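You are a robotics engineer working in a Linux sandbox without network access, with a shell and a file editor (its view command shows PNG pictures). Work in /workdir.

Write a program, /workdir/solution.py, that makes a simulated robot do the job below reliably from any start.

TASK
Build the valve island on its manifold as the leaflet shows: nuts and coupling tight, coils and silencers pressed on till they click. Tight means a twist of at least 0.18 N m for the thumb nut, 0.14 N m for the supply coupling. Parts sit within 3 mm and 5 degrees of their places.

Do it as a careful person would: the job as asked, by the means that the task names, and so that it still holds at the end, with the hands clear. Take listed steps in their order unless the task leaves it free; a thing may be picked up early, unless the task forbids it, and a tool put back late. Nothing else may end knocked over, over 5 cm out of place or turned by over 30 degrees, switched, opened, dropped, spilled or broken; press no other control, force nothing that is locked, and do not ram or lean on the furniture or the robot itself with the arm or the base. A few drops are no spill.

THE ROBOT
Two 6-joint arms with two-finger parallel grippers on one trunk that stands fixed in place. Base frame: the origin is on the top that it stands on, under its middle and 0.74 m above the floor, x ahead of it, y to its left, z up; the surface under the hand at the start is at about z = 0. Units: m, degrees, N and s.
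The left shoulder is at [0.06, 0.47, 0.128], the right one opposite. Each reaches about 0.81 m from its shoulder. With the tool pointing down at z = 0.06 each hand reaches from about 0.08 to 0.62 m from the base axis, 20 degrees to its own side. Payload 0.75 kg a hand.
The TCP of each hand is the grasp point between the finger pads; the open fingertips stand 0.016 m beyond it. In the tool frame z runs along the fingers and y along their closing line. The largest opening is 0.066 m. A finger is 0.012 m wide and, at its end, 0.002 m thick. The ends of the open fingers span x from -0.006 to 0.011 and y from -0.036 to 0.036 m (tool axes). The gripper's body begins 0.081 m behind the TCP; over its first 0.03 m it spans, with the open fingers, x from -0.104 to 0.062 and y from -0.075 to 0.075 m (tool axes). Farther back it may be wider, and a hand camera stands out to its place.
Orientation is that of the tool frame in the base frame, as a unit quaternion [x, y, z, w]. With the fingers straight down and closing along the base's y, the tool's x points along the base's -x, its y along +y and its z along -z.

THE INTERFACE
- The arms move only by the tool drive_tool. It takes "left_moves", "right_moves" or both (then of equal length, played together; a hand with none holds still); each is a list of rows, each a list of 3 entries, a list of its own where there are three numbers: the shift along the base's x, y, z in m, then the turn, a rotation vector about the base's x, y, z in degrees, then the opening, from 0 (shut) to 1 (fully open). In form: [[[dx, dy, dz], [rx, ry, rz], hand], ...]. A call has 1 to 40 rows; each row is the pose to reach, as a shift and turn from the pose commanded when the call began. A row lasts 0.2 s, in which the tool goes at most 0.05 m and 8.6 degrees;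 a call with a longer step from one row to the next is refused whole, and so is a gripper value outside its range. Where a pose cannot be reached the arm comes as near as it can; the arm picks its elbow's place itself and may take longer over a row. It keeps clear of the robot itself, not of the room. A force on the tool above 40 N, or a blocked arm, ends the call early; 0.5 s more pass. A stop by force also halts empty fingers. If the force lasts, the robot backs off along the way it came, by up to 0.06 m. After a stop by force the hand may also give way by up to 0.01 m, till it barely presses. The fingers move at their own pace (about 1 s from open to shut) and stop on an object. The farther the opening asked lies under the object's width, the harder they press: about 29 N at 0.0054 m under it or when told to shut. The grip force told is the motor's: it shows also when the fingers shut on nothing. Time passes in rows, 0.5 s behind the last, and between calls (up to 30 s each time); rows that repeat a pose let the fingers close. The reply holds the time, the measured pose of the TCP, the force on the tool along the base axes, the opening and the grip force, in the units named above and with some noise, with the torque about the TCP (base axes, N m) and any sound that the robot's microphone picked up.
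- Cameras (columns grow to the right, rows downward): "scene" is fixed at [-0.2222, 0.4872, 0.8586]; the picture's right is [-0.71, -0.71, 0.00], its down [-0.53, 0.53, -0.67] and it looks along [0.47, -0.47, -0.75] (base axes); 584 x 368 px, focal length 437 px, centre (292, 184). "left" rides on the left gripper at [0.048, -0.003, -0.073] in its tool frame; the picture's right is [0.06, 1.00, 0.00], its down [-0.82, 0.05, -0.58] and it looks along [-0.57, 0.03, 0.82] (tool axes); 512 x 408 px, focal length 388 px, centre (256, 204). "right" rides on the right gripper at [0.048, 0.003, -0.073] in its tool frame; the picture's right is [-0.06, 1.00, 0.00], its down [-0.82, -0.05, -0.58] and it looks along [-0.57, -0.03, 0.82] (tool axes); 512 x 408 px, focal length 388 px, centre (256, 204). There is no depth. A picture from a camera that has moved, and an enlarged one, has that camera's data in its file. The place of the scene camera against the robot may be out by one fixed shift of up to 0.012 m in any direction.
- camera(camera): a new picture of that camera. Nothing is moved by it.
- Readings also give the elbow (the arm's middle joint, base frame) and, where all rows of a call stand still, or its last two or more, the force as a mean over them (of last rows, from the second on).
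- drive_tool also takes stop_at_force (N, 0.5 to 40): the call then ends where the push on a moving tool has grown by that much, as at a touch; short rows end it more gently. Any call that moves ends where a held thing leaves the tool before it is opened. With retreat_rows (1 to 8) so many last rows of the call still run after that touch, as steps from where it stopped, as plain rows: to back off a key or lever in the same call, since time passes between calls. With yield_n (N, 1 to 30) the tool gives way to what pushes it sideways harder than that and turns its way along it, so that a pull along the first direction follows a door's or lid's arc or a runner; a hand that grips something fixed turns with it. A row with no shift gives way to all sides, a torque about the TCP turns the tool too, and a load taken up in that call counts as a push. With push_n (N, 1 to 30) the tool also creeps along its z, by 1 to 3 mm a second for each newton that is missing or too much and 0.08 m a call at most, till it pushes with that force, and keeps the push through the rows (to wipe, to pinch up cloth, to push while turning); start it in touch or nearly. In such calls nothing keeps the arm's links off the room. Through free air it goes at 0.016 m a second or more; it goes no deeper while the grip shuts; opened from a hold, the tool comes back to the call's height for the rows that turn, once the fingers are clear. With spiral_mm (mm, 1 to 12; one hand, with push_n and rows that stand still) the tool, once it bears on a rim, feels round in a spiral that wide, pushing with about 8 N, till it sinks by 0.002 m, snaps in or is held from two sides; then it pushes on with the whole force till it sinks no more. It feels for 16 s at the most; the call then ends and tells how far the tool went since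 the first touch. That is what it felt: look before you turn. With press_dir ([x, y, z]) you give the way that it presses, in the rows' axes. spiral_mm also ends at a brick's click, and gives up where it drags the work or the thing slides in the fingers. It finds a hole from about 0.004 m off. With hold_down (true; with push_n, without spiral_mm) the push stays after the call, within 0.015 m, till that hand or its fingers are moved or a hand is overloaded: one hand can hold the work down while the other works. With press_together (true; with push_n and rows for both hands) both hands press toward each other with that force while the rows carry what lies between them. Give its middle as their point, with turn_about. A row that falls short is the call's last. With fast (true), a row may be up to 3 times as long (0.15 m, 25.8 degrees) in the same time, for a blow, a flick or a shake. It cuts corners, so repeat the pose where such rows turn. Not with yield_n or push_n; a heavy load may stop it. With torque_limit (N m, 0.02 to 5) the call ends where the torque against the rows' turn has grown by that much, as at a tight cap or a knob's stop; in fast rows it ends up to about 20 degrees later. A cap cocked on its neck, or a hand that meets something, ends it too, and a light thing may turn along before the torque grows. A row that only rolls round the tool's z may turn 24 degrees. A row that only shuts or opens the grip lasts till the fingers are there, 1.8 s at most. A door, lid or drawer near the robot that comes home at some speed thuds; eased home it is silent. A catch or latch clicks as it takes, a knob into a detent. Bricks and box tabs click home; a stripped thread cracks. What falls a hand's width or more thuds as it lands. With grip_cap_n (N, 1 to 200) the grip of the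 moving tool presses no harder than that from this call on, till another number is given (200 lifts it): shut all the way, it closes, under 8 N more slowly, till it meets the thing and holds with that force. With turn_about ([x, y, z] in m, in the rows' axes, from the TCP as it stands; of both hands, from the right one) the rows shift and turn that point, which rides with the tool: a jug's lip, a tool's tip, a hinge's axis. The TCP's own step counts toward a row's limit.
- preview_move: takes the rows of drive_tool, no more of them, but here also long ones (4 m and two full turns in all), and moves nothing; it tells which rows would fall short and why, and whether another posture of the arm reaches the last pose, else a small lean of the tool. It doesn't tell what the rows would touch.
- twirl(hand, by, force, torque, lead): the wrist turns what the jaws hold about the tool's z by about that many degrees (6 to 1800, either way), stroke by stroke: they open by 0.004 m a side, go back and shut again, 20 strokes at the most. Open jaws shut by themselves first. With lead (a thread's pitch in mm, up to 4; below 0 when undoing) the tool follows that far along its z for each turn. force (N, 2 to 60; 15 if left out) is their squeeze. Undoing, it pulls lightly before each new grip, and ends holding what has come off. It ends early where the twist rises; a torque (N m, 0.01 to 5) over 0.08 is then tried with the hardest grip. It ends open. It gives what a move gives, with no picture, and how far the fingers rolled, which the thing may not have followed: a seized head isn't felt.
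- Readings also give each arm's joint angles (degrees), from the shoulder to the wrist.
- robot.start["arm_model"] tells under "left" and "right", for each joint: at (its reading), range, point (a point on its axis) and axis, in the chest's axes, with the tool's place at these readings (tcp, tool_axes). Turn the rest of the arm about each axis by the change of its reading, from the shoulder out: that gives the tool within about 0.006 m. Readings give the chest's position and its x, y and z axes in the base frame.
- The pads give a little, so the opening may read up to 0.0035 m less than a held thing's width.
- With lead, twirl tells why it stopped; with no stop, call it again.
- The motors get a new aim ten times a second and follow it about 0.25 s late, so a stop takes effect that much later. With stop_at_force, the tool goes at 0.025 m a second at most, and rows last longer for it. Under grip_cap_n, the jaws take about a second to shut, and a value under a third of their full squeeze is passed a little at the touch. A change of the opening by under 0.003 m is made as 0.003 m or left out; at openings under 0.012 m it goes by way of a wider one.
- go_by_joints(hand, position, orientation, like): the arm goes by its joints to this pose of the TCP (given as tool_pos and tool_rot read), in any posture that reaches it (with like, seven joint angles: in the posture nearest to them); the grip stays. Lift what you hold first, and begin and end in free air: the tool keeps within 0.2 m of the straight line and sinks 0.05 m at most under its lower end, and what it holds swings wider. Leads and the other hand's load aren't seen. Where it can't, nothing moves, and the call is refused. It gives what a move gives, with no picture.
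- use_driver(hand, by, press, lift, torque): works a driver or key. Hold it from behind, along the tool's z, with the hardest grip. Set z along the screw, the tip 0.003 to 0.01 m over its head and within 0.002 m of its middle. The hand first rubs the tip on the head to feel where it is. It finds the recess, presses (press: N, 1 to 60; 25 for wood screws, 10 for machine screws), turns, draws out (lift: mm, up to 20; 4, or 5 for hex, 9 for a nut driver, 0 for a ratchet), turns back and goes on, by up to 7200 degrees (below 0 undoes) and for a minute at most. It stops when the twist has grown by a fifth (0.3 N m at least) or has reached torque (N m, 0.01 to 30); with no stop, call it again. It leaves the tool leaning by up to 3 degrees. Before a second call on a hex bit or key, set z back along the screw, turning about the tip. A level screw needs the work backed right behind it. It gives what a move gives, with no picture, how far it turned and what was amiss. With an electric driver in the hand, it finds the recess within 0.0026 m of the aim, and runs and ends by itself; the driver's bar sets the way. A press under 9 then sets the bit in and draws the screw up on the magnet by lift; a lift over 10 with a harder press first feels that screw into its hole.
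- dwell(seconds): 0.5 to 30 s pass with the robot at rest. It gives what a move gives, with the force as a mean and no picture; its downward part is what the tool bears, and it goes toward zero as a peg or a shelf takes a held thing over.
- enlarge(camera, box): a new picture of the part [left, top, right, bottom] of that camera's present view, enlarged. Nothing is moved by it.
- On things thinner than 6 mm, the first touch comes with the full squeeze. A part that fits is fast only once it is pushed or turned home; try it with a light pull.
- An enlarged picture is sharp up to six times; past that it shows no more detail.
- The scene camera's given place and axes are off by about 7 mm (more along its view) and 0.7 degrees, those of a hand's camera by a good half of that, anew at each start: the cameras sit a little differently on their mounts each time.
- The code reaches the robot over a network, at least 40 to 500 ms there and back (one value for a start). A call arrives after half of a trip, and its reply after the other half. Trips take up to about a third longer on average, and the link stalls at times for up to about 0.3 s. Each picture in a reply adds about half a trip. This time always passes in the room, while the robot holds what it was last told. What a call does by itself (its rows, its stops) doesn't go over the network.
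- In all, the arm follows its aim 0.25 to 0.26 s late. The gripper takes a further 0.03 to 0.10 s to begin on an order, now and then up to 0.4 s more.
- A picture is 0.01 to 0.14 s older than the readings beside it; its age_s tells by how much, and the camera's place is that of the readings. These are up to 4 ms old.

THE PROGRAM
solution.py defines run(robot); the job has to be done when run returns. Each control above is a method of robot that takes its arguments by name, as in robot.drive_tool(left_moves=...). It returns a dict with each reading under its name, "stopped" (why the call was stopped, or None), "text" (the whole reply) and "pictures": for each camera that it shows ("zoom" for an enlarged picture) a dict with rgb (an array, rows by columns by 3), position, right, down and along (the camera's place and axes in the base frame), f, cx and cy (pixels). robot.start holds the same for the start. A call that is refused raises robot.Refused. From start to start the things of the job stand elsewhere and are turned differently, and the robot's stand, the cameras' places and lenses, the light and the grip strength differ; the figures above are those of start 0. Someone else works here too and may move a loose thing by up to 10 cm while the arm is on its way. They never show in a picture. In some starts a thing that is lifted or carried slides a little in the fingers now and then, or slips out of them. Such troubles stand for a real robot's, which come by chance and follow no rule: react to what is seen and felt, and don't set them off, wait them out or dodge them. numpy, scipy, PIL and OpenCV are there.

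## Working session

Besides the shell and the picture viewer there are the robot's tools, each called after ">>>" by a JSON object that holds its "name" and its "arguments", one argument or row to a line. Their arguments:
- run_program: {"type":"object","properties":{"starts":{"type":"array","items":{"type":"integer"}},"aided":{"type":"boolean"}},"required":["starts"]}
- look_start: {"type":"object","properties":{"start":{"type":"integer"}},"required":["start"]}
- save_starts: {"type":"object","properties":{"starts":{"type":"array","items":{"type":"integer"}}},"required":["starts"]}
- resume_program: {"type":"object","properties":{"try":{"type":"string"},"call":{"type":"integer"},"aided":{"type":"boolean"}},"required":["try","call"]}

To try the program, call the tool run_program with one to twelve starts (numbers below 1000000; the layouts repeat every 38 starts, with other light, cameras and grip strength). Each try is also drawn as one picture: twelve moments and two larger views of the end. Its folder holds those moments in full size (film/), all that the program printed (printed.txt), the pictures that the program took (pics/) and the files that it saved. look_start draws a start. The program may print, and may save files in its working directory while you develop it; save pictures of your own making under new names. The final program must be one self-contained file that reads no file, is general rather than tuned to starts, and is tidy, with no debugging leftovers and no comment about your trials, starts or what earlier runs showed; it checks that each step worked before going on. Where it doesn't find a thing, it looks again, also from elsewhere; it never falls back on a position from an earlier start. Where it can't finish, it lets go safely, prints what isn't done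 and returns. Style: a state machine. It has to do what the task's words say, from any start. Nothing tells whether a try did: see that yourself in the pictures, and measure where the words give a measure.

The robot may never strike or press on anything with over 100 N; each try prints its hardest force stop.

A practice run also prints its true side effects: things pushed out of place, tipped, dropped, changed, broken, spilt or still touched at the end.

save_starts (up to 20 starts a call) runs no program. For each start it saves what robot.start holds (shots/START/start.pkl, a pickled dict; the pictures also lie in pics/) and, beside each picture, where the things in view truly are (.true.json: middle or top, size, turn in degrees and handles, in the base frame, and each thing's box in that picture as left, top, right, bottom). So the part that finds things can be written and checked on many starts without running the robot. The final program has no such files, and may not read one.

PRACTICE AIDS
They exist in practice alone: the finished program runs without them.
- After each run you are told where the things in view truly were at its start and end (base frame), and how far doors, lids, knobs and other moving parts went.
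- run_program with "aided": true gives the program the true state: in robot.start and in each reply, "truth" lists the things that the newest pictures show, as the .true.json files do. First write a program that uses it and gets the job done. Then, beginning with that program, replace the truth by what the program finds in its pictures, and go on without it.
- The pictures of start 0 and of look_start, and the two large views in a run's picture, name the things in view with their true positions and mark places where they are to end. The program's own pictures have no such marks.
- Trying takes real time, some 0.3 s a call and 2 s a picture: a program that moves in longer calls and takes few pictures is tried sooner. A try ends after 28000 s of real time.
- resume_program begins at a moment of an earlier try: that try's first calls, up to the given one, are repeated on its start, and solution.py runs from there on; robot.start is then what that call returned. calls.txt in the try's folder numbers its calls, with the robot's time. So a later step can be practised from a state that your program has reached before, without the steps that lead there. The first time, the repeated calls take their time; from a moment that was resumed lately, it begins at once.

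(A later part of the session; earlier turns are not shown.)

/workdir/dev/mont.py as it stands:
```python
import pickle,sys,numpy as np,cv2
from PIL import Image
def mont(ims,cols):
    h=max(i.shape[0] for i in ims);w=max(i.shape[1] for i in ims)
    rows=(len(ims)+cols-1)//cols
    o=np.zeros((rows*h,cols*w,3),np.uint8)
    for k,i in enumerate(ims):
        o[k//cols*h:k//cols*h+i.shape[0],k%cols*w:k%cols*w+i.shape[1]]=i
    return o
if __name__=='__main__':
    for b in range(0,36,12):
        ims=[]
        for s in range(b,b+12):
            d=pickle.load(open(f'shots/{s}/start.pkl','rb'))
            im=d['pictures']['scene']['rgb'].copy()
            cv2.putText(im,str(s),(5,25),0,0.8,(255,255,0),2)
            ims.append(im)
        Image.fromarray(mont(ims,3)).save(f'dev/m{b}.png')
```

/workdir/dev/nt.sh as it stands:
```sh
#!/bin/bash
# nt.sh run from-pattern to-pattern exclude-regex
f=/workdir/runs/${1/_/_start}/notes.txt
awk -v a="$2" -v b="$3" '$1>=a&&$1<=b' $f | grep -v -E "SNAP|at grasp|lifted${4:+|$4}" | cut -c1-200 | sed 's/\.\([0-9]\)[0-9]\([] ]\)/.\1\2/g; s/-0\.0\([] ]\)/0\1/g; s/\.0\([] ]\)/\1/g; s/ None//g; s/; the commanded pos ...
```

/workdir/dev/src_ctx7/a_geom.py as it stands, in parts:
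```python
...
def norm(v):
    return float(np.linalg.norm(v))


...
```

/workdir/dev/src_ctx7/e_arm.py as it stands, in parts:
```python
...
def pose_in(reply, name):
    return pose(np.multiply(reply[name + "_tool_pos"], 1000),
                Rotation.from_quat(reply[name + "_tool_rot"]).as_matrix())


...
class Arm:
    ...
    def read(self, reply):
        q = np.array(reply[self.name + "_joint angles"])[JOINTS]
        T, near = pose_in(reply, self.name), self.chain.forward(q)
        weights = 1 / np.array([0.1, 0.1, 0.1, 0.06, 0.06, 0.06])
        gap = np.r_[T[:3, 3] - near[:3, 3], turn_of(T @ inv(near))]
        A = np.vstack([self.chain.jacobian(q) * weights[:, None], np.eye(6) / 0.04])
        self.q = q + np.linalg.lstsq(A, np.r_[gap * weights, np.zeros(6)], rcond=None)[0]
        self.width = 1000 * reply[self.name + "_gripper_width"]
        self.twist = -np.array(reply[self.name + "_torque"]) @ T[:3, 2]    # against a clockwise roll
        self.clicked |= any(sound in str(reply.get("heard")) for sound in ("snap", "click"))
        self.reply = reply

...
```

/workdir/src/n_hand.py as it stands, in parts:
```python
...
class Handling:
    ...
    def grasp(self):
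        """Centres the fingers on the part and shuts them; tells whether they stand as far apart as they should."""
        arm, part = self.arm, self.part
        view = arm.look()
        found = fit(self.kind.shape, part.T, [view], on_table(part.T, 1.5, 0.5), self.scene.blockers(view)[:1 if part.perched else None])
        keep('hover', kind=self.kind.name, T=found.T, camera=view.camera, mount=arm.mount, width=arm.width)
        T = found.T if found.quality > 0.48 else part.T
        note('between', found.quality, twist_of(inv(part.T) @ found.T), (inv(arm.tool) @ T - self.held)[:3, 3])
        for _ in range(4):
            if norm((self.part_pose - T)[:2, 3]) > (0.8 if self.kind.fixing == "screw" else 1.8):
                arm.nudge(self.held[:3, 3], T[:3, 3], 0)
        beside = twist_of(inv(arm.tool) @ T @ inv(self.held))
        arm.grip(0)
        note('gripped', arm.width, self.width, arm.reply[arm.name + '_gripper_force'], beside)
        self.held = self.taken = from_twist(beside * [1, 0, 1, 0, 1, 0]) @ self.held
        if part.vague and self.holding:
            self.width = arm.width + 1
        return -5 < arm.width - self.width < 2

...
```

View /workdir/dev/a.png

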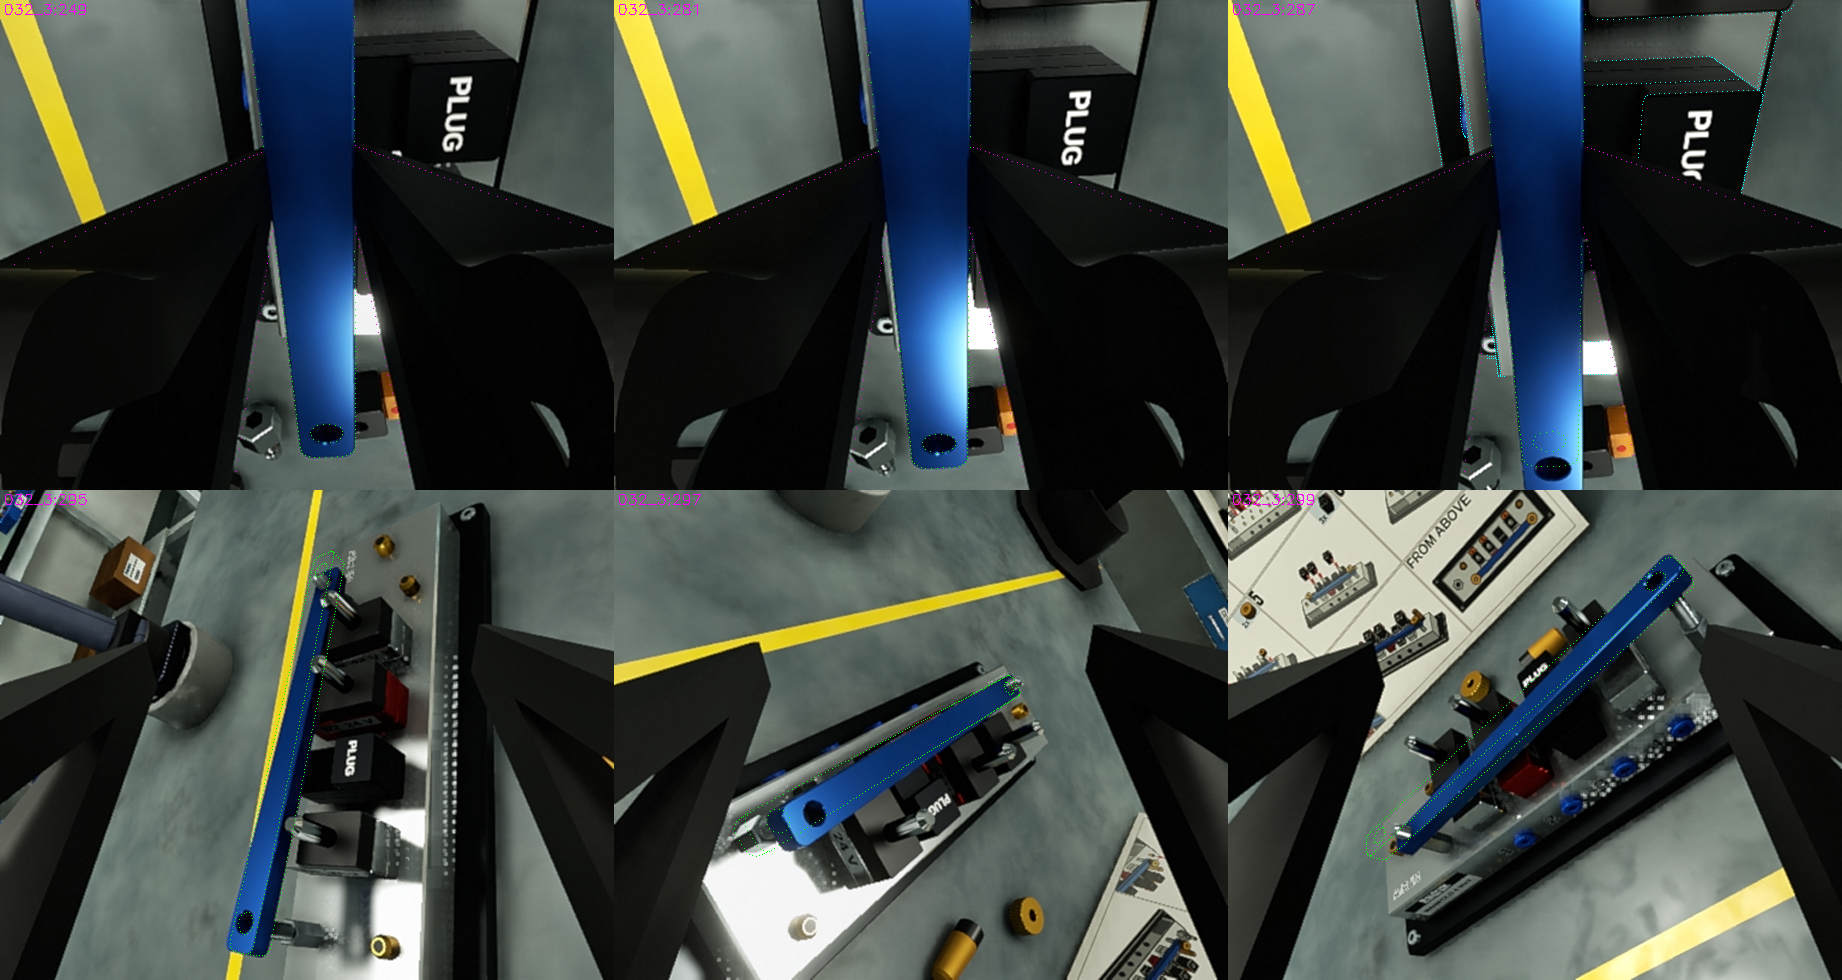

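```bash
cd /workdir/dev; ./nt.sh 032_3 244 288 "guess|STATE|between|close|held|error" | grep island | cut -c1-100; for s in 3 5 8 9 11 12 13 14; do echo "== $s: $(awk '/MOVE/{n=$3" "$4} /MISSED/{c[n]++} END{for(k in c) printf "%s:%d ",k,c[k]}' ../runs/032_start$s/notes.txt)"; done; for r in ../runs/03[012]_* ../runs/028*; do awk -v r=$(basename $r) '/MOVE/{b=($3=="clamp")} b&&/dipped/{d=$0; getline; print r,d,$0}' $r/notes.txt; done | cut -c1-120
```

```text
246 island 0.8 97.1 [0.3 -0.5 1 0.5 0.1 0.2]
248 island 0.6 72.8 [0.3 -1.1 -1 1 0 0]
254 island 0.7 120.6 [0 1.2 0.7 -0.8 0 -0.1]
256 island 0.7 115.7 [-0.1 0.1 0.2 -0.1 0 0]
258 island 0.7 82.2 [-0.7 -1.2 -0.2 0.6 -0.4 -0.1]
265 island 0.8 114.7 [0.7 1.2 0.1 -0.6 0.2 0]
267 island 0.8 109 [-0.1 0 -0.2 0 0 0]
269 island 0.6 76.8 [-0.1 -0.9 -0.3 0.7 -0.2 0]
276 island 0.7 116.2 [0.2 1 0.8 -0.6 0.1 0.1]
278 island 0.8 120.8 [0 0 -0.1 -0.1 0 0]
280 island 0.7 92 [0 -0.7 -0.4 0.6 0.1 0]
287 island 0.8 121.3 [0.2 0.4 0.4 -0.4 0 0]
== 3: clamp bar:3 silver valve:1 
== 5: 
== 8: 
== 9: 
== 11: blanking block:2 
== 12: 
== 13: clamp bar:1 thumb nut:1 
== 14: 
031_start20 379 dipped [0.62 -0.34 15.76 -0.19 -0.82 0.01] 379    TRUE [227.00 -120.00 87.00] 90.00 1
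031_start32 379 dipped [0.11 -0.01 20.46 1.10 0.15 -0.02] 379    TRUE [277.00 -18.00 91.00] -90.00 1
031_start35 306 dipped [-0.23 -0.34 14.65 -0.35 0.64 0.00] 306    TRUE [277.00 130.00 85.00] 90.00 1
032_start11 301 dipped [-1.65 -0.20 13.11 1.31 1.67 -0.03] 301    TRUE [277.00 -169.00 85.00] 90.00 2
032_start12 278 dipped [1.22 -0.49 12.05 -0.80 -2.09 -0.04] 278    TRUE [276.00 -70.00 82.00] -90.00 3
032_start13 285 dipped [-0.95 -1.25 19.46 -0.55 -0.06 0.01] 285    TRUE [276.00 -17.00 91.00] 90.00 0
032_start13 297 dipped [1.07 -0.57 12.51 -1.03 0.77 0.00] 297    TRUE [276.00 -19.00 84.00] 90.00 1
032_start14 265 dipped [1.29 -0.38 13.36 0.07 -1.28 -0.08] 265    TRUE [278.00 -70.00 85.00] 90.00 1
032_start3 252 dipped [-0.24 0.04 19.41 1.29 -0.48 -0.09] 252    TRUE [230.00 -119.00 91.00] -90.00 0
032_start3 263 dipped [-0.29 0.12 20.04 1.39 -1.07 -0.06] 263    TRUE [230.00 -120.00 91.00] -90.00 0
032_start3 274 dipped [-0.83 -0.33 19.54 1.08 -0.71 -0.05] 274    TRUE [229.00 -119.00 91.00] -90.00 1
032_start3 285 dipped [1.48 -0.52 17.40 0.57 -0.78 0.44] 285    TRUE [229.00 -121.00 88.00] -90.00 2
032_start5 207 dipped [-0.81 1.36 13.11 0.44 -0.86 0.21] 207    TRUE [276.00 31.00 84.00] -90.00 1
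032_start8 233 dipped [0.61 1.31 14.91 0.27 -1.05 -0.25] 233    TRUE [276.00 31.00 85.00] -90.00 1
028_start0 278 dipped [-1.16 0.17 13.78 1.17 1.43 0.20] 278    TRUE [277.00 -70.00 85.00] -90.00 2
028_start1 284 dipped [0.05 1.02 19.48 0.12 0.04 0.01] 284    TRUE [277.00 -68.00 91.00] 90.00 0
028_start1 294 dipped [-1.22 0.78 14.93 0.61 0.30 -0.23] 294    TRUE [277.00 -71.00 85.00] 90.00 2
028_start2 213 dipped [-0.18 0.36 15.96 -0.49 0.95 0.00] 213    TRUE [277.00 30.00 86.00] -90.00 1
028_start6 200 dipped [-1.38 -0.77 13.74 -0.66 1.35 0.22] 200    TRUE [227.00 31.00 84.00] -90.00 1
028_start7 267 dipped [-0.57 0.98 15.41 -0.02 0.77 0.08] 267    TRUE [278.00 -70.00 85.00] -89.00 4
```

```bash
cd /workdir/dev; python3 hv.py 2 1.8 032_3:246,248,256,258 && echo ok
```

```text
ok
```

View /workdir/dev/a.png

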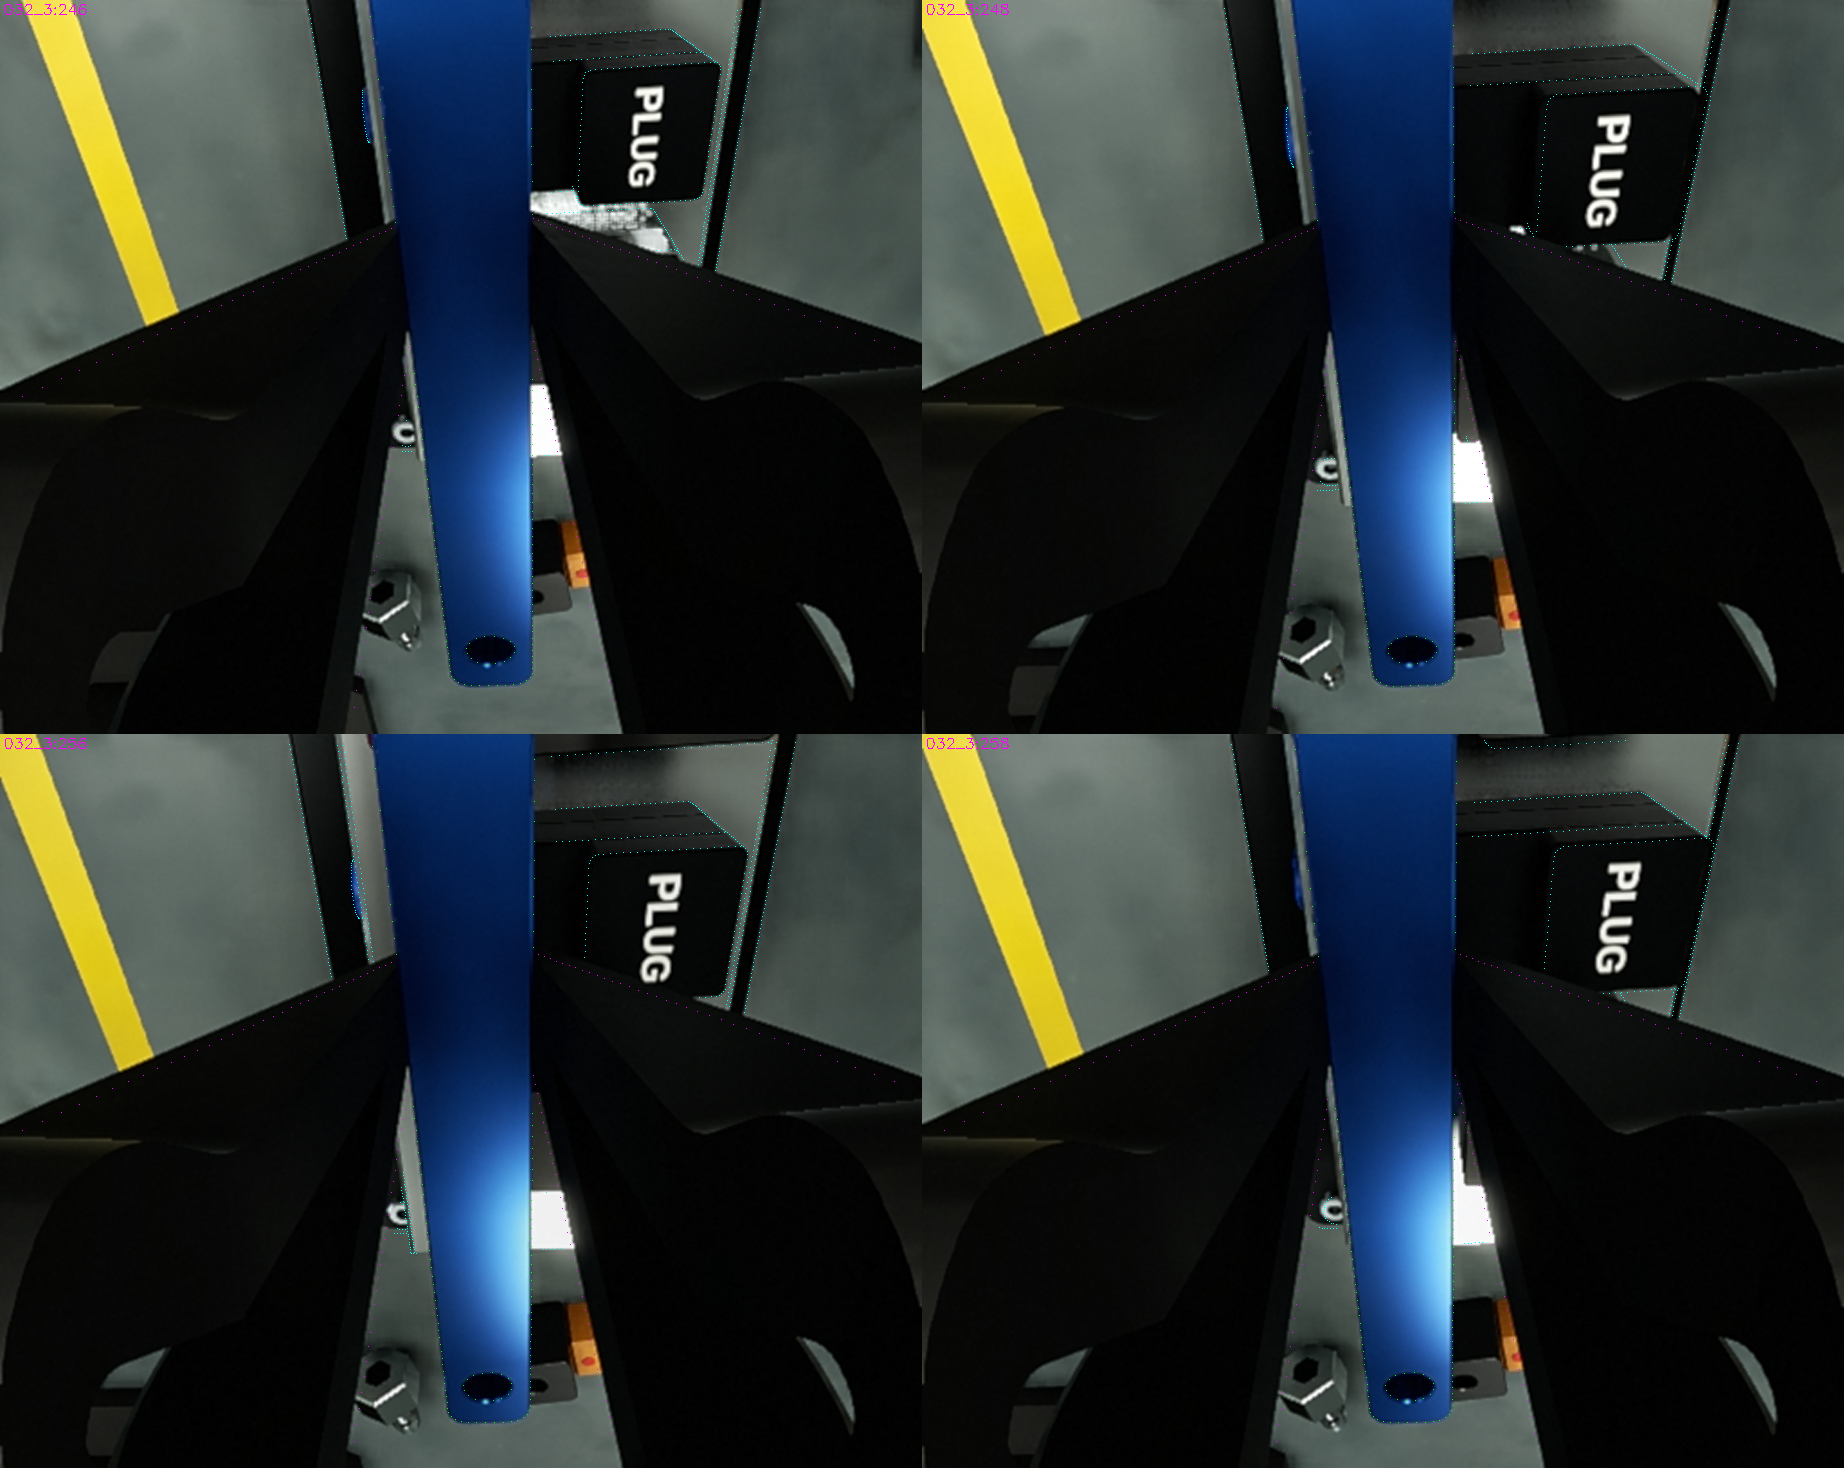

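```bash
cd /workdir/dev; ./nt.sh 032_9 190 214 "guess|STATE|between|close|island" | cut -c1-150 | tail -22; for s in 5 11 12; do echo == $s; n=$(grep "not between" ../runs/032_start$s/notes.txt | cut -d' ' -f1); ./nt.sh 032_$s $((n-14)) $((n+32)) "guess|STATE|close|island|held|error" | cut -c1-150 | head -40; done
```

```text
190 hover clamp bar 173.3 0.8 TRUE clamp  d4 z5 yaw65 tilt0
193 reached 1
195 gripped 15.1 16 29 [0 -0.2 -0.8 0 0.4 0.3]
198 held 0.8 0.8 122.7 [0.9 0 -0.8 -0.1 -0.3 -0.1] 
202 released [1.5 -0.6 -3.9 0.2 0 -0.1]
204 MOVE clamp bar right 4 1.5 False [111 -60.5] [283.3 -166.5 66]
207 hover clamp bar 43.7 0.4 TRUE clamp  d73 z5 yaw29 tilt0
213 identify [52 -88] clamp bar 351 0.8 0.8 0 0 up [0 0 1] TRUE clamp  d5 z5 yaw29 tilt0
213 MOVE clamp bar left 0 inf False [48.8 -87.6] [283.3 -166.5 66]
== 5
446 gripped 24.5 26 24.2 [0 0 -1.2 -0.1 0 -5.1]
446 sector (-164 164)
447 pulled 0 [0.3 -1.3 -1.4 -1 -0.7 -34.6] (-0.4 0.9 -13.80)
447    TRUE [277 128 84] 137 0
449 stroke 97.6 [-2.3 -1.2 -1.9 -0.9 -1.2] 0 -0.05x 24.5 STOP
449    TRUE [277 128 84] 39 0
456 tighten (0.23x 0.37x 0.27x 0.20x 0.21x 0.20x) 24.5
456    TRUE [277 128 84] 11 0
460    regrip 0.58
460 TROUBLE the thumb nut is not between the fingers
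465 inspect thumb nut 1 0.6 0.8 [0.1 0.1 -0.6 2.1 1 1.2] (0.8 0.8 0.1 0.1 0.22)
465    TRUE [277 128 84] 30 0
465 MOVE thumb nut 1 left 4 0.1 False [282.7 126.4] [282.8 126.7 76]
469 reached 1.4
470 between 0.7 [0 0 0.2 -0.3 0.2 3.5] [0.3 0.6 -1.9]
471 gripped 25.1 26 23.4 [0.3 0.7 -1.9 0.1 0 -3.4]
471 sector (-164 164)
472 pulled 0 [-0.2 -0.4 0.7 1.9 -0.1 -62.7] (-0.8 0.3 -13.10)
472    TRUE [277 128 84] 30 0
474 stroke 17.3 [-0.4 -0.5 0.8 1.8 0] 0.7 -0.10x 25.1 STOP
474    TRUE [277 128 84] 13 0
484 tighten (0.22x 0.22x 0.23x 0.21x 0.15x 0.25x 0.23x 0.27x 0.30x) 24.5
484    TRUE [277 128 84] -12 0
487 released [-0.9 0.4 0 2 1.3 -123.2]
491 inspect thumb nut 1 0.7 0.8 [-0.5 -0.3 -0.4 -0.4 -1.1 -9.7] (0.8 0.8 0.2 0.2 0.18)
491    TRUE [277 128 84] -12 0
491 MOVE coil on station 1 left 0 0 False [411.3 59.2] [311.5 85.5 78]
== 11
461 reached 1.2
462 between 0.7 [0.6 -0.2 0 -0.1 -0.2 -1.8] [-0.2 0.7 -1]
466 gripped 24.5 26 30.8 [-0.4 0.2 0.1 0 -0.2 1.6]
466 sector (-164 164)
467 pulled 0 [1.3 1 -2.3 0 -1.1 53] (1 3.3 -13.10)
467    TRUE [277 -72 84] 18 0
469 stroke 16.4 [1.6 0.8 -2.2 0 -1] 0 0.06x 24.3
469    TRUE [277 -72 84] 2 0
473    regrip -2.50
473 TROUBLE the thumb nut is not between the fingers
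478 inspect thumb nut 1 0.6 0.8 [-0.1 0 -0.6 -1.5 0.6 0.2] (0.8 0.8 0.3 0.3 0.13)
478    TRUE [277 -72 84] 4 0
478 MOVE thumb nut 1 right 9 0.1 False [284.1 -66.6] [283.8 -66.6 76]
484 reached 2.2
485 between 0.8 [0.1 -0.1 0.3 0.2 -0.6 -2.7] [0.8 3.6 0.3]
487 gripped 24.8 26 31.1 [-0.1 -0.5 0.2 0.2 0.5 2.6]
487 sector (-164 164)
488 pulled 0 [-2.2 0.3 -0.5 -0.6 0.6 -93.9] (-0.5 -1.5 -13.60)
488    TRUE [277 -72 84] 4 0
490 stroke 64.1 [-1.5 -0.6 -1.2 -1.5 0.2] 0 -0.11x 24.1 STOP
490    TRUE [277 -72 84] -49 0
498 tighten (0.16x 0.19x 0.20x 0.22x 0.25x 0.30x 0.33x) 24.3
498    TRUE [277 -72 84] -79 0
501 released [-1.8 -0.8 -1.2 2.5 -0.1 169.6]
505 inspect thumb nut 1 0.6 0.8 [-0.3 0.2 0.2 0.9 -0.4 -2.4] (0.8 0.8 0.1 0.1 0.19)
505    TRUE [277 -72 84] -79 0
505 MOVE coil on station 1 right 0 0 False [446.5 -572.9] [313.3 -107.3 78]
== 12
314 stroke 300.1 [0.2 -0.1 5.6 -1.7 -0.5] 5.7 0.05x 24.2
314    TRUE [277 28 89] 30 0
318    regrip 0.55
319 stroke 300 [-0.3 -0.4 5 -1.9 -0.7] 4.7 0.06x 24.2
319    TRUE [277 28 88] 89 0
323    regrip -0.29
324 stroke 300 [-0.5 -0.5 2.7 -2.3 -0.4] 3.6 0.06x 24.2
324    TRUE [277 28 87] 149 0
328    regrip -1.53
328 TROUBLE the thumb nut is not between the fingers
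333 inspect thumb nut 1 0.6 0.8 [0 -0.5 3.4 1.1 0.5 3.6] (0.8 0.8 0.8 0.8 0.12)
333    TRUE [277 28 87] -149 0
333 MOVE thumb nut 1 left 2 0 False [276.1 28.6] [276.7 28.7 76]
338 reached 0.9
339 between 0.7 [0.1 -0.3 -0.1 0 -0.3 -6.5] [-0.8 0.1 0.7]
340 gripped 25.2 26 28.1 [-0.7 0.1 0.7 -0.1 -0.2 6.5]
340 sector (-164 164)
341 pulled 4 [0 0.6 9.3 2.5 2.4 -85.9] (-5.2 12 -18.00)
341    TRUE [277 28 87] -151 0
342 TROUBLE the part slipped out of the left hand
347 inspect thumb nut 1 0.6 0.8 [0.4 -0.2 3.1 0.1 1.7 -8.3] (0.8 0.8 0.8 0.7 0.28)
347    TRUE [277 28 87] -159 0
347 MOVE thumb nut 1 left 6 0 False [276.5 28] [276.7 28.7 76]
352 reached 1.3
353 between 0.6 [0.6 0.3 0.3 0.3 0 1.3] [-0.6 0.9 -1.6]
355 gripped 25 26 27.7 [0.4 -0.6 -1.3 -0.3 0 -1.4]
355 sector (-164 164)
356 pulled 0.3 [1.9 -1.6 1.7 -1.3 -0.7 -37.7] (-1.9 4.1 -19.50)
356    TRUE [277 28 87] -158 0
358 stroke 129.1 [-3 -0.7 0.7 -1.6 -1.6] 0.9 0.07x 25
358    TRUE [277 28 87] 73 0
```

```bash
cd /workdir/dev; cat > rl.py <<'E'
# raw log: rl.py run from to [name]
from util import *
L=pickle.load(open(f'/workdir/runs/{sys.argv[1].replace("_","_start")}/log.pkl','rb')); b=L[0].get('base',0)
for i in range(int(sys.argv[2]),int(sys.argv[3])+1):
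    e=L[i-b]; r=e['r']; h=[k[:-6] for k in e['kw'] if k.endswith('_moves')]
    if not h: print(i,e['name']); continue
    h=h[0]; m=e['kw'][h+'_moves']
    T=[(np.round(np.array(t['centre'])*1000).astype(int).tolist(),t['yaw'],t['tilt']) for t in r.get('truth',[]) if len(sys.argv)>4 and sys.argv[4] in t['name'] and np.linalg.norm(np.array(t['centre'])-r[h+'_tool_pos'])<0.05]
    print(i,h[0],len(m),'op%.1f'%(m[-1][2]*66),'w%.1f'%(r[h+'_gripper_width']*1000),'gf',r[h+'_gripper_force'],'p',np.round(np.array(r[h+'_tool_pos'])*1000,1),'roll',r[h+'_joint angles'][6],'F',r[h+'_force'],'Tz',r[h+'_torque'][2],T,(r['stopped'] or '')[:70],r.get('heard') or '')
E
python3 rl.py 032_5 455 461 nut; python3 rl.py 032_11 467 474 nut; python3 rl.py 032_12 323 329 nut;  python3 rl.py 032_12 340 343 nut
```

```text
455 l 1 op0.0 w24.5 gf 23.9 p [278.2 133.8  91.1] roll -156.3 F [-4.6, 6.8, 2.6] Tz 0.21 [([277, 128, 84], 16.0, 0)]  
456 l 1 op0.0 w24.5 gf 23.9 p [278.3 133.9  91.1] roll -161.3 F [-4.3, 7.0, 2.2] Tz 0.2 [([277, 128, 84], 11.0, 0)]  
457 l 3 op0.0 w24.5 gf 23.6 p [278.3 133.9  91.1] roll -161.3 F [-3.7, 6.0, 4.2] Tz -0.05 [([277, 128, 84], 11.0, 0)]  
458 l 1 op32.0 w32.5 gf 0.0 p [277.4 132.8  91.2] roll -161.3 F [-0.7, -1.3, -0.9] Tz 0.0 [([277, 128, 84], 11.0, 0)]  
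459 l 37 op32.0 w30.2 gf 0.0 p [255.9 116.   90.1] roll 137.8 F [-14.9, -12.5, 0.8] Tz -0.42 [([277, 128, 84], 11.0, 0)]  
460 l 1 op0.0 w0.0 gf 18.0 p [271.1 114.3  91.7] roll 138.7 F [2.0, -22.4, -5.2] Tz -0.27 [([277, 128, 84], 10.0, 0)]  
461 l 1 op30.0 w29.3 gf 0.1 p [265.1 115.9  91.9] roll 139.2 F [-4.7, -17.6, 3.7] Tz -0.21 [([277, 128, 84], 27.0, 0)]  
467 r 3 op0.0 w24.5 gf 30.9 p [283.  -80.3  93.1] roll 146.9 F [1.0, 3.3, -13.1] Tz 0.04 [([277, -72, 84], 18.0, 0)]  
468 r 3 op0.0 w24.5 gf 30.6 p [283.  -80.5  93.3] roll 146.9 F [3.0, 5.6, 14.2] Tz 0.05 [([277, -72, 84], 18.0, 0)]  
469 r 3 op0.0 w24.3 gf 30.9 p [282.8 -80.4  93.2] roll 163.3 F [3.2, 6.0, 10.1] Tz 0.06 [([277, -72, 84], 2.0, 0)]  
470 r 3 op0.0 w24.3 gf 30.9 p [282.7 -80.4  93.2] roll 163.3 F [1.7, 3.6, 1.6] Tz 0.01 [([277, -72, 84], 2.0, 0)]  
471 r 1 op32.0 w32.2 gf 0.1 p [282.7 -80.5  93.1] roll 163.3 F [0.2, 0.4, -0.3] Tz 0.01 [([277, -72, 84], 2.0, 0)]  
472 r 37 op32.0 w31.7 gf 1.8 p [263.6 -76.9  91.3] roll -134.9 F [-17.3, -5.5, 5.6] Tz -0.43 [([277, -72, 84], 5.0, 0)]  
473 r 1 op0.0 w16.9 gf 31.1 p [265.  -83.5  91.2] roll -135.8 F [-18.1, -16.9, 10.8] Tz -0.37 [([277, -72, 84], 3.0, 0)]  
474 r 1 op30.0 w29.9 gf 0.0 p [263.4 -77.8  90.8] roll -136.1 F [-13.6, -3.3, 4.1] Tz -0.24 [([277, -72, 84], 3.0, 0)]  
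323 l 1 op0.0 w24.4 gf 28.2 p [276.5  32.5  98.6] roll 136.3 F [-3.7, 5.4, -0.4] Tz 0.02 [([277, 28, 88], 89.0, 0)]  
324 l 37 op0.0 w24.2 gf 27.8 p [275.9  32.   97.5] roll -163.8 F [-4.8, 7.0, -0.4] Tz 0.06 [([277, 28, 87], 149.0, 0)]  
325 l 3 op0.0 w24.2 gf 27.8 p [276.   32.   97.5] roll -164.0 F [-4.0, 6.3, 0.2] Tz 0.04 [([277, 28, 87], 149.0, 0)]  
326 l 1 op32.0 w32.2 gf 0.2 p [276.4  31.5  97.5] roll -164.0 F [-0.9, 0.5, 0.7] Tz 0.0 [([277, 28, 87], 149.0, 0)]  
327 l 37 op32.0 w32.5 gf 0.7 p [253.4  18.4  95.7] roll 134.7 F [-8.6, -10.5, -6.3] Tz -0.29 [([277, 28, 87], 155.0, 0)]  
328 l 1 op0.0 w0.0 gf 19.6 p [258.4  18.2  96.6] roll 135.9 F [-5.6, -13.2, 0.5] Tz -0.12 [([277, 28, 87], 101.0, 0)]  
329 l 1 op30.0 w30.4 gf 0.3 p [268.6  22.3  97.1] roll 135.8 F [0.4, -3.2, 1.0] Tz -0.03 [([277, 28, 87], -149.0, 0)]  
340 l 1 op0.0 w25.2 gf 28.1 p [277.   31.9 101.7] roll -81.4 F [0.8, 1.1, -1.5] Tz 0.0 [([277, 28, 87], -149.0, 0)]  
341 l 3 op0.0 w25.0 gf 28.6 p [276.6  31.7 105.7] roll -81.2 F [-5.2, 12.0, -18.0] Tz 0.02 [([277, 28, 87], -151.0, 0)]  
342 l 5 op0.0 w0.0 gf 21.9 p [277.  30. 131.] roll -81.2 F [2.0, -3.2, 1.3] Tz 0.02 [([277, 28, 87], -159.0, 0)] stopped in row 4 (left hand): the held thing left the tool; the comman 
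343 l 1 op30.0 w29.9 gf 0.1 p [276.8  30.5 130.9] roll -81.2 F [-1.5, 4.3, -1.6] Tz -0.01 [([277, 28, 87], -159.0, 0)]  
```

```bash
cd /workdir && ls && wc -l src/*.py && cat build.sh && ls runs 2>/dev/null | tail -12; ls dev | head -100
```

```text
build.sh
dev
pics
runs
shots
solution.py
src
start0
    83 src/a_geom.py
   160 src/b_shape.py
   175 src/c_fit.py
    76 src/d_chain.py
   206 src/e_arm.py
   146 src/f_things.py
    70 src/f_zkinds.py
    85 src/g_calib.py
   106 src/h_map.py
   211 src/i_parts.py
   148 src/j_plan.py
    81 src/k_scene.py
   210 src/l_look.py
    92 src/m_moves.py
   162 src/n_hand.py
   203 src/o_fit.py
   218 src/p_job.py
  2432 total
#!/bin/bash
# usage: build.sh [experiment file] [snapshot.pkl] -> development build
cd /workdir
{ cat $(ls src/*.py) $1
  if [ -n "$2" ]; then python3 -c "
import base64,zlib;print('import base64,zlib,pickle\nSNAP=pickle.loads(zlib.decompress(base64.b64decode(%r)))'%base64.b64encode(zlib.compress(open('$2','rb').read())))"; else echo "SNAP=None"; fi
  cat dev/shim.py; } > solution.py
python3 -c "import ast;ast.parse(open('solution.py').read())"
031_start32
031_start35
031_start4
031_start6
032_start11
032_start12
032_start13
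032_start14
032_start3
032_start5
032_start8
032_start9
a.png
acc.py
aid.py
b.png
ba.py
c81.py
c82.py
cr.py
ds1.pkl
ds1.py
ds2.py
e1.py
e10.py
e11.py
e12.py
e13.py
e14.py
e15.py
e16.py
e17.py
e18.py
e19.py
e2.py
e20.py
e3.py
e4.py
e5.py
e6.py
e7.py
e8.py
e9.py
ed.py
fingers0.py
hand0.py
hv.py
kin0.py
kin_data.pkl
lay.py
lg.py
m0.png
m12.png
m24.png
man_groups.pkl
man_groups2.pkl
mans.pkl
mc0.pkl
mc1.pkl
mm.py
models0.py
models1.py
mon.sh
mont.py
nt.sh
o0.txt
o1.txt
off.py
p81a.py
pp.py
r81_a.pkl
r81_base.pkl
r82_0.pkl
r82_1.pkl
rl.py
shim.py
slips.py
src_ctx4
src_ctx6
src_ctx7
stats.py
t1.py
t10.py
t11.py
t12.py
t13.py
t14.py
t15.py
t16.py
t17.py
t18.py
t19.py
t2.py
t20.py
t21.py
t22.py
t23.py
t24.py
t25.py
t26.py
t27.py
t28.py
t29.py
t3.py
t4.py
t5.py
t6.py
t60.py
t61.py
t62.py
t63.py
t64.py
```

```bash
cd /workdir && cat src/o_fit.py
```

```text
# ---------------------------------------------------------------------------------------------
# Fitting a part: sliding it onto its seat, and pressing or screwing it home.
# ---------------------------------------------------------------------------------------------

# Aims beside the measured one, along the tool's x and y, for a part that does not go on.
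DITHERS = [(0, 0), (0, 0), (1.4, 0), (-1.4, 0), (0, 1.2), (0, -1.2), (2.6, 0), (-2.6, 0)]
PITCH = 1.25
WRIST_FRICTION = 0.05    # N m; it shows in the twist that is read


class Fitting(Handling):
    def __init__(self, eyes, move, seat):
        super().__init__(eyes, move)
        self.seat = seat
        self.sector = self.axis = self.thread_left = None

    def look_over(self, closely=False):
        view = self.arm.look()
        self.measure_held(view)
        self.measure_island(view, self.part_pose)
        if closely:
            self.measure_held(self.arm.enlarge(view, apply(self.part_pose, self.kind.shape.corners), 1.1), (1.2, 0.6, 0.35))
        note('error', self.error())

    def well_held(self):
        """Whether the part can go onto its seat as it now sits in the fingers."""
        if self.kind.fixing == "screw":
            return norm(self.held[:2, 3]) < 2.5 and angle_between(self.held[:3, 2], -Z) < 3
        tool = self.tool_for(self.goal)[None]
        relief = self.scene.relief()
        return np.isfinite(strain(self.arm, tool) + crowding(self.arm, tool, self.width, relief, (0,)))[0]

    def align(self, dither):
        arm, height = self.arm, self.seat.entry + 5
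        arm.go(self.tool_for(shift(z=height) @ self.goal), 8)
        self.look_over(closely=True)
        if norm(self.error()[:2]) > 3:
            arm.go(self.tool_for(shift(z=height) @ self.goal), 8)
        if abs(self.error()[2] - height) > 2:
            arm.dip(self.error()[2] - height)
        aim = self.goal[:3, 3] + arm.tool[:3, :2] @ dither
        for _ in range(12):
            turn = 0 if self.kind.round else self.error()[5]
            if np.hypot(norm((self.part_pose[:3, 3] - aim)[:2]), turn * RAD * self.kind.shape.radius) < 0.8:
                break
            arm.nudge(self.held[:3, 3], aim, -turn)
        note('aligned', dither, self.error(), _)

    def slide_on(self):
        for dither in DITHERS:
            self.align(dither)
            snapshot(self.eyes, 'aligned')
            self.arm.clicked = False
            self.arm.dip(self.error()[2] - self.seat.entry + 6, free=False, hold=2)
            note('dipped', self.error()); truth_note(self.kind)
            if self.catch_thread() if self.kind.fixing == "screw" else self.enter():
                return True
            note('MISSED'); truth_note(self.kind)
            self.lift(self.seat.entry + 8 - self.error()[2], 8)
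            self.look_over()
            if not self.well_held():
                break
        return False

    def enter(self):
        self.sink(max(self.seat.entry - 12, -3))
        if self.kind is BAR:
            self.look_over()
        error = self.error()
        return error[2] < self.seat.entry - 5.5 and (self.kind is not BAR or abs(error[4]) < 2.5)

    def press_home(self):
        """Presses the part down; tells whether it has clicked, if it is one that clicks."""
        arm = self.arm
        if self.seat.entry > 10:
            self.sink(-3)
        posture = arm.q
        for force in (6, 12, 18, 24, 30) if self.kind.fixing == "snap" else (8,):
            if not arm.clicked:
                arm.push(force, posture)
                note('pushed', force, self.error(), arm.reply[arm.name + '_force'], arm.reply['stopped'], arm.reply.get('heard'))
        return arm.clicked or self.kind.fixing == "set"

    def plan_strokes(self):
        """Finds the sector in which the wrist can roll over the seat, and turns the goal to the roll
        in it from which the camera sees most of the manifold."""
        arm = self.arm
        rolls = np.arange(-164, 165, 4)
        q = np.tile(arm.joints_for(self.tool_for(self.goal)), (len(rolls), 1))
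        q[:, 5] = arm.chain.hand * rolls
        tools = arm.tool_at(q)
        free = np.isfinite(crowding(arm, tools, self.width + TURN_PLAY, self.scene.relief(), (2,)))
        sectors = np.flatnonzero(np.diff(np.r_[0, free, 0])).reshape(-1, 2) - [0, 1]
        first, last = max(sectors, key=np.ptp, default=(0, 0))
        self.sector = rolls[first], rolls[last]
        note('sector', self.sector)
        if np.ptp(self.sector) < 64:
            raise Trouble(f"no room to turn the {self.kind.name}")
        starts = tools[first + 1:max(first + 2, last - 40)]    # these leave a first stroke that catches the thread
        start = starts[np.argmax(outlook(arm, shift(z=self.seat.entry) @ starts, self.scene.manifold))]
        self.goal = self.goal @ spin(Z, heading(inv(self.goal) @ start @ self.held))

    def over_thread(self):
        """The posture in which the hand is over the thread, at the part's height."""
        return np.r_[self.arm.joints_for(shift(z=self.thread_left) @ self.axis)[:5], self.arm.q[5]]

    def bear(self, force):
        self.arm.push(force, self.over_thread(), 2)

    def stay_on_axis(self, thread_left):
        self.thread_left = thread_left
        self.axis = shift(z=-thread_left) @ self.arm.tool

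    def stroke(self, most=360):
        """Rolls the wrist on, to the end of its sector at most; tells whether the twist stopped it."""
        arm, before = self.arm, self.arm.rolled
        stop = arm.roll(min(self.sector[1] - before, most), torque_limit=0.12)
        self.thread_left = max(self.thread_left - PITCH * (arm.rolled - before) / 360, 0)
        note('stroke', arm.rolled - before, self.error()[:5], self.thread_left, '%.2fx' % arm.twist, arm.width, stop and 'STOP', arm.reply.get('heard')); truth_note(self.kind)
        return stop

    def regrip(self, roll):
        """Opens the fingers, rolls toward this angle by whole flats of the part and grips again."""
        arm = self.arm
        self.bear(0.5)
        arm.grip(self.width + TURN_PLAY)
        arm.roll(60 * int((roll - arm.rolled) / 59))
        for _ in range(3):
            if abs((arm.tool - self.axis)[2, 3] - self.thread_left) > 3:
                note('   off axis', (arm.tool - self.axis)[:3, 3], self.thread_left)
                arm.lag = np.zeros(6)
                arm.step(self.over_thread() - arm.q)
        arm.grip(0)
        note('   regrip', (arm.tool - self.axis)[2, 3] - self.thread_left)
        if arm.width < self.width - 5:
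            raise Dropped(f"the {self.kind.name} is not between the fingers")

    def on_thread(self):
        """Pulls lightly: a part that the thread holds does not come up."""
        arm = self.arm
        before = self.error()[2]
        self.bear(-5)
        note('pulled', self.error()[2] - before, self.error(), arm.reply[arm.name + '_force']); truth_note(self.kind)
        if self.error()[2] - before > 2.5:
            return False
        self.bear(2)
        return True

    def catch_thread(self):
        arm = self.arm
        arm.push(4)
        note('pushed', self.error()); truth_note(self.kind)
        self.stay_on_axis(self.kind.thread)
        self.stroke()
        return self.on_thread()

    def run_down(self, height):
        """Turns the part till so much of its thread is left; tells whether the twist stopped it first."""
        while self.thread_left > height + 0.05:
            if self.arm.rolled > self.sector[1] - 10:
                self.regrip(self.sector[0])
            if self.stroke((self.thread_left - height) / PITCH * 360):
                return True
        return False

    def screw_loosely(self):
        """Leaves the part just short of its seat; if it has come to bear, it is undone a little."""
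        if self.run_down(0.4) and self.thread_left < 2:
            self.regrip(self.sector[1])
            self.arm.roll(max(self.sector[0] - self.arm.rolled, -300))
        self.bear(0.5)
        return True

    def tighten(self):
        """Turns on in small steps; tells the highest twist that the part has borne twice running."""
        arm, twists = self.arm, [0, 0]
        enough = self.kind.tight + WRIST_FRICTION + 0.04
        for _ in range(9):
            if arm.rolled > self.sector[1] - 5 or min(twists[-2:]) > enough:
                break
            arm.roll(5)
            twists.append(arm.twist)
        note('tighten', ['%.2fx' % t for t in twists[2:]], arm.width, arm.reply.get('heard')); truth_note(self.kind)
        return np.minimum(twists[1:], twists[:-1]).max() - WRIST_FRICTION

    def screw_home(self):
        """Runs the part down its thread and tightens it; tells whether it is tight."""
        arm, borne, tries = self.arm, 0.0, 0
        for _ in range(int(3600 / (np.ptp(self.sector) // 60 * 60)) + 8):
            if arm.rolled > self.sector[1] - 10:
                self.regrip(self.sector[0])
            if borne > 0.06 or self.stroke():
                self.bear(0.5)
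                twist = self.tighten()
                borne, tries = max(borne, twist), tries + (twist > 0.06)
                if borne > self.kind.tight + 0.04 or tries == 8:
                    break
                if arm.rolled - self.sector[0] > 58:
                    self.regrip(self.sector[0])
        self.bear(0.5)
        return borne > self.kind.tight
```

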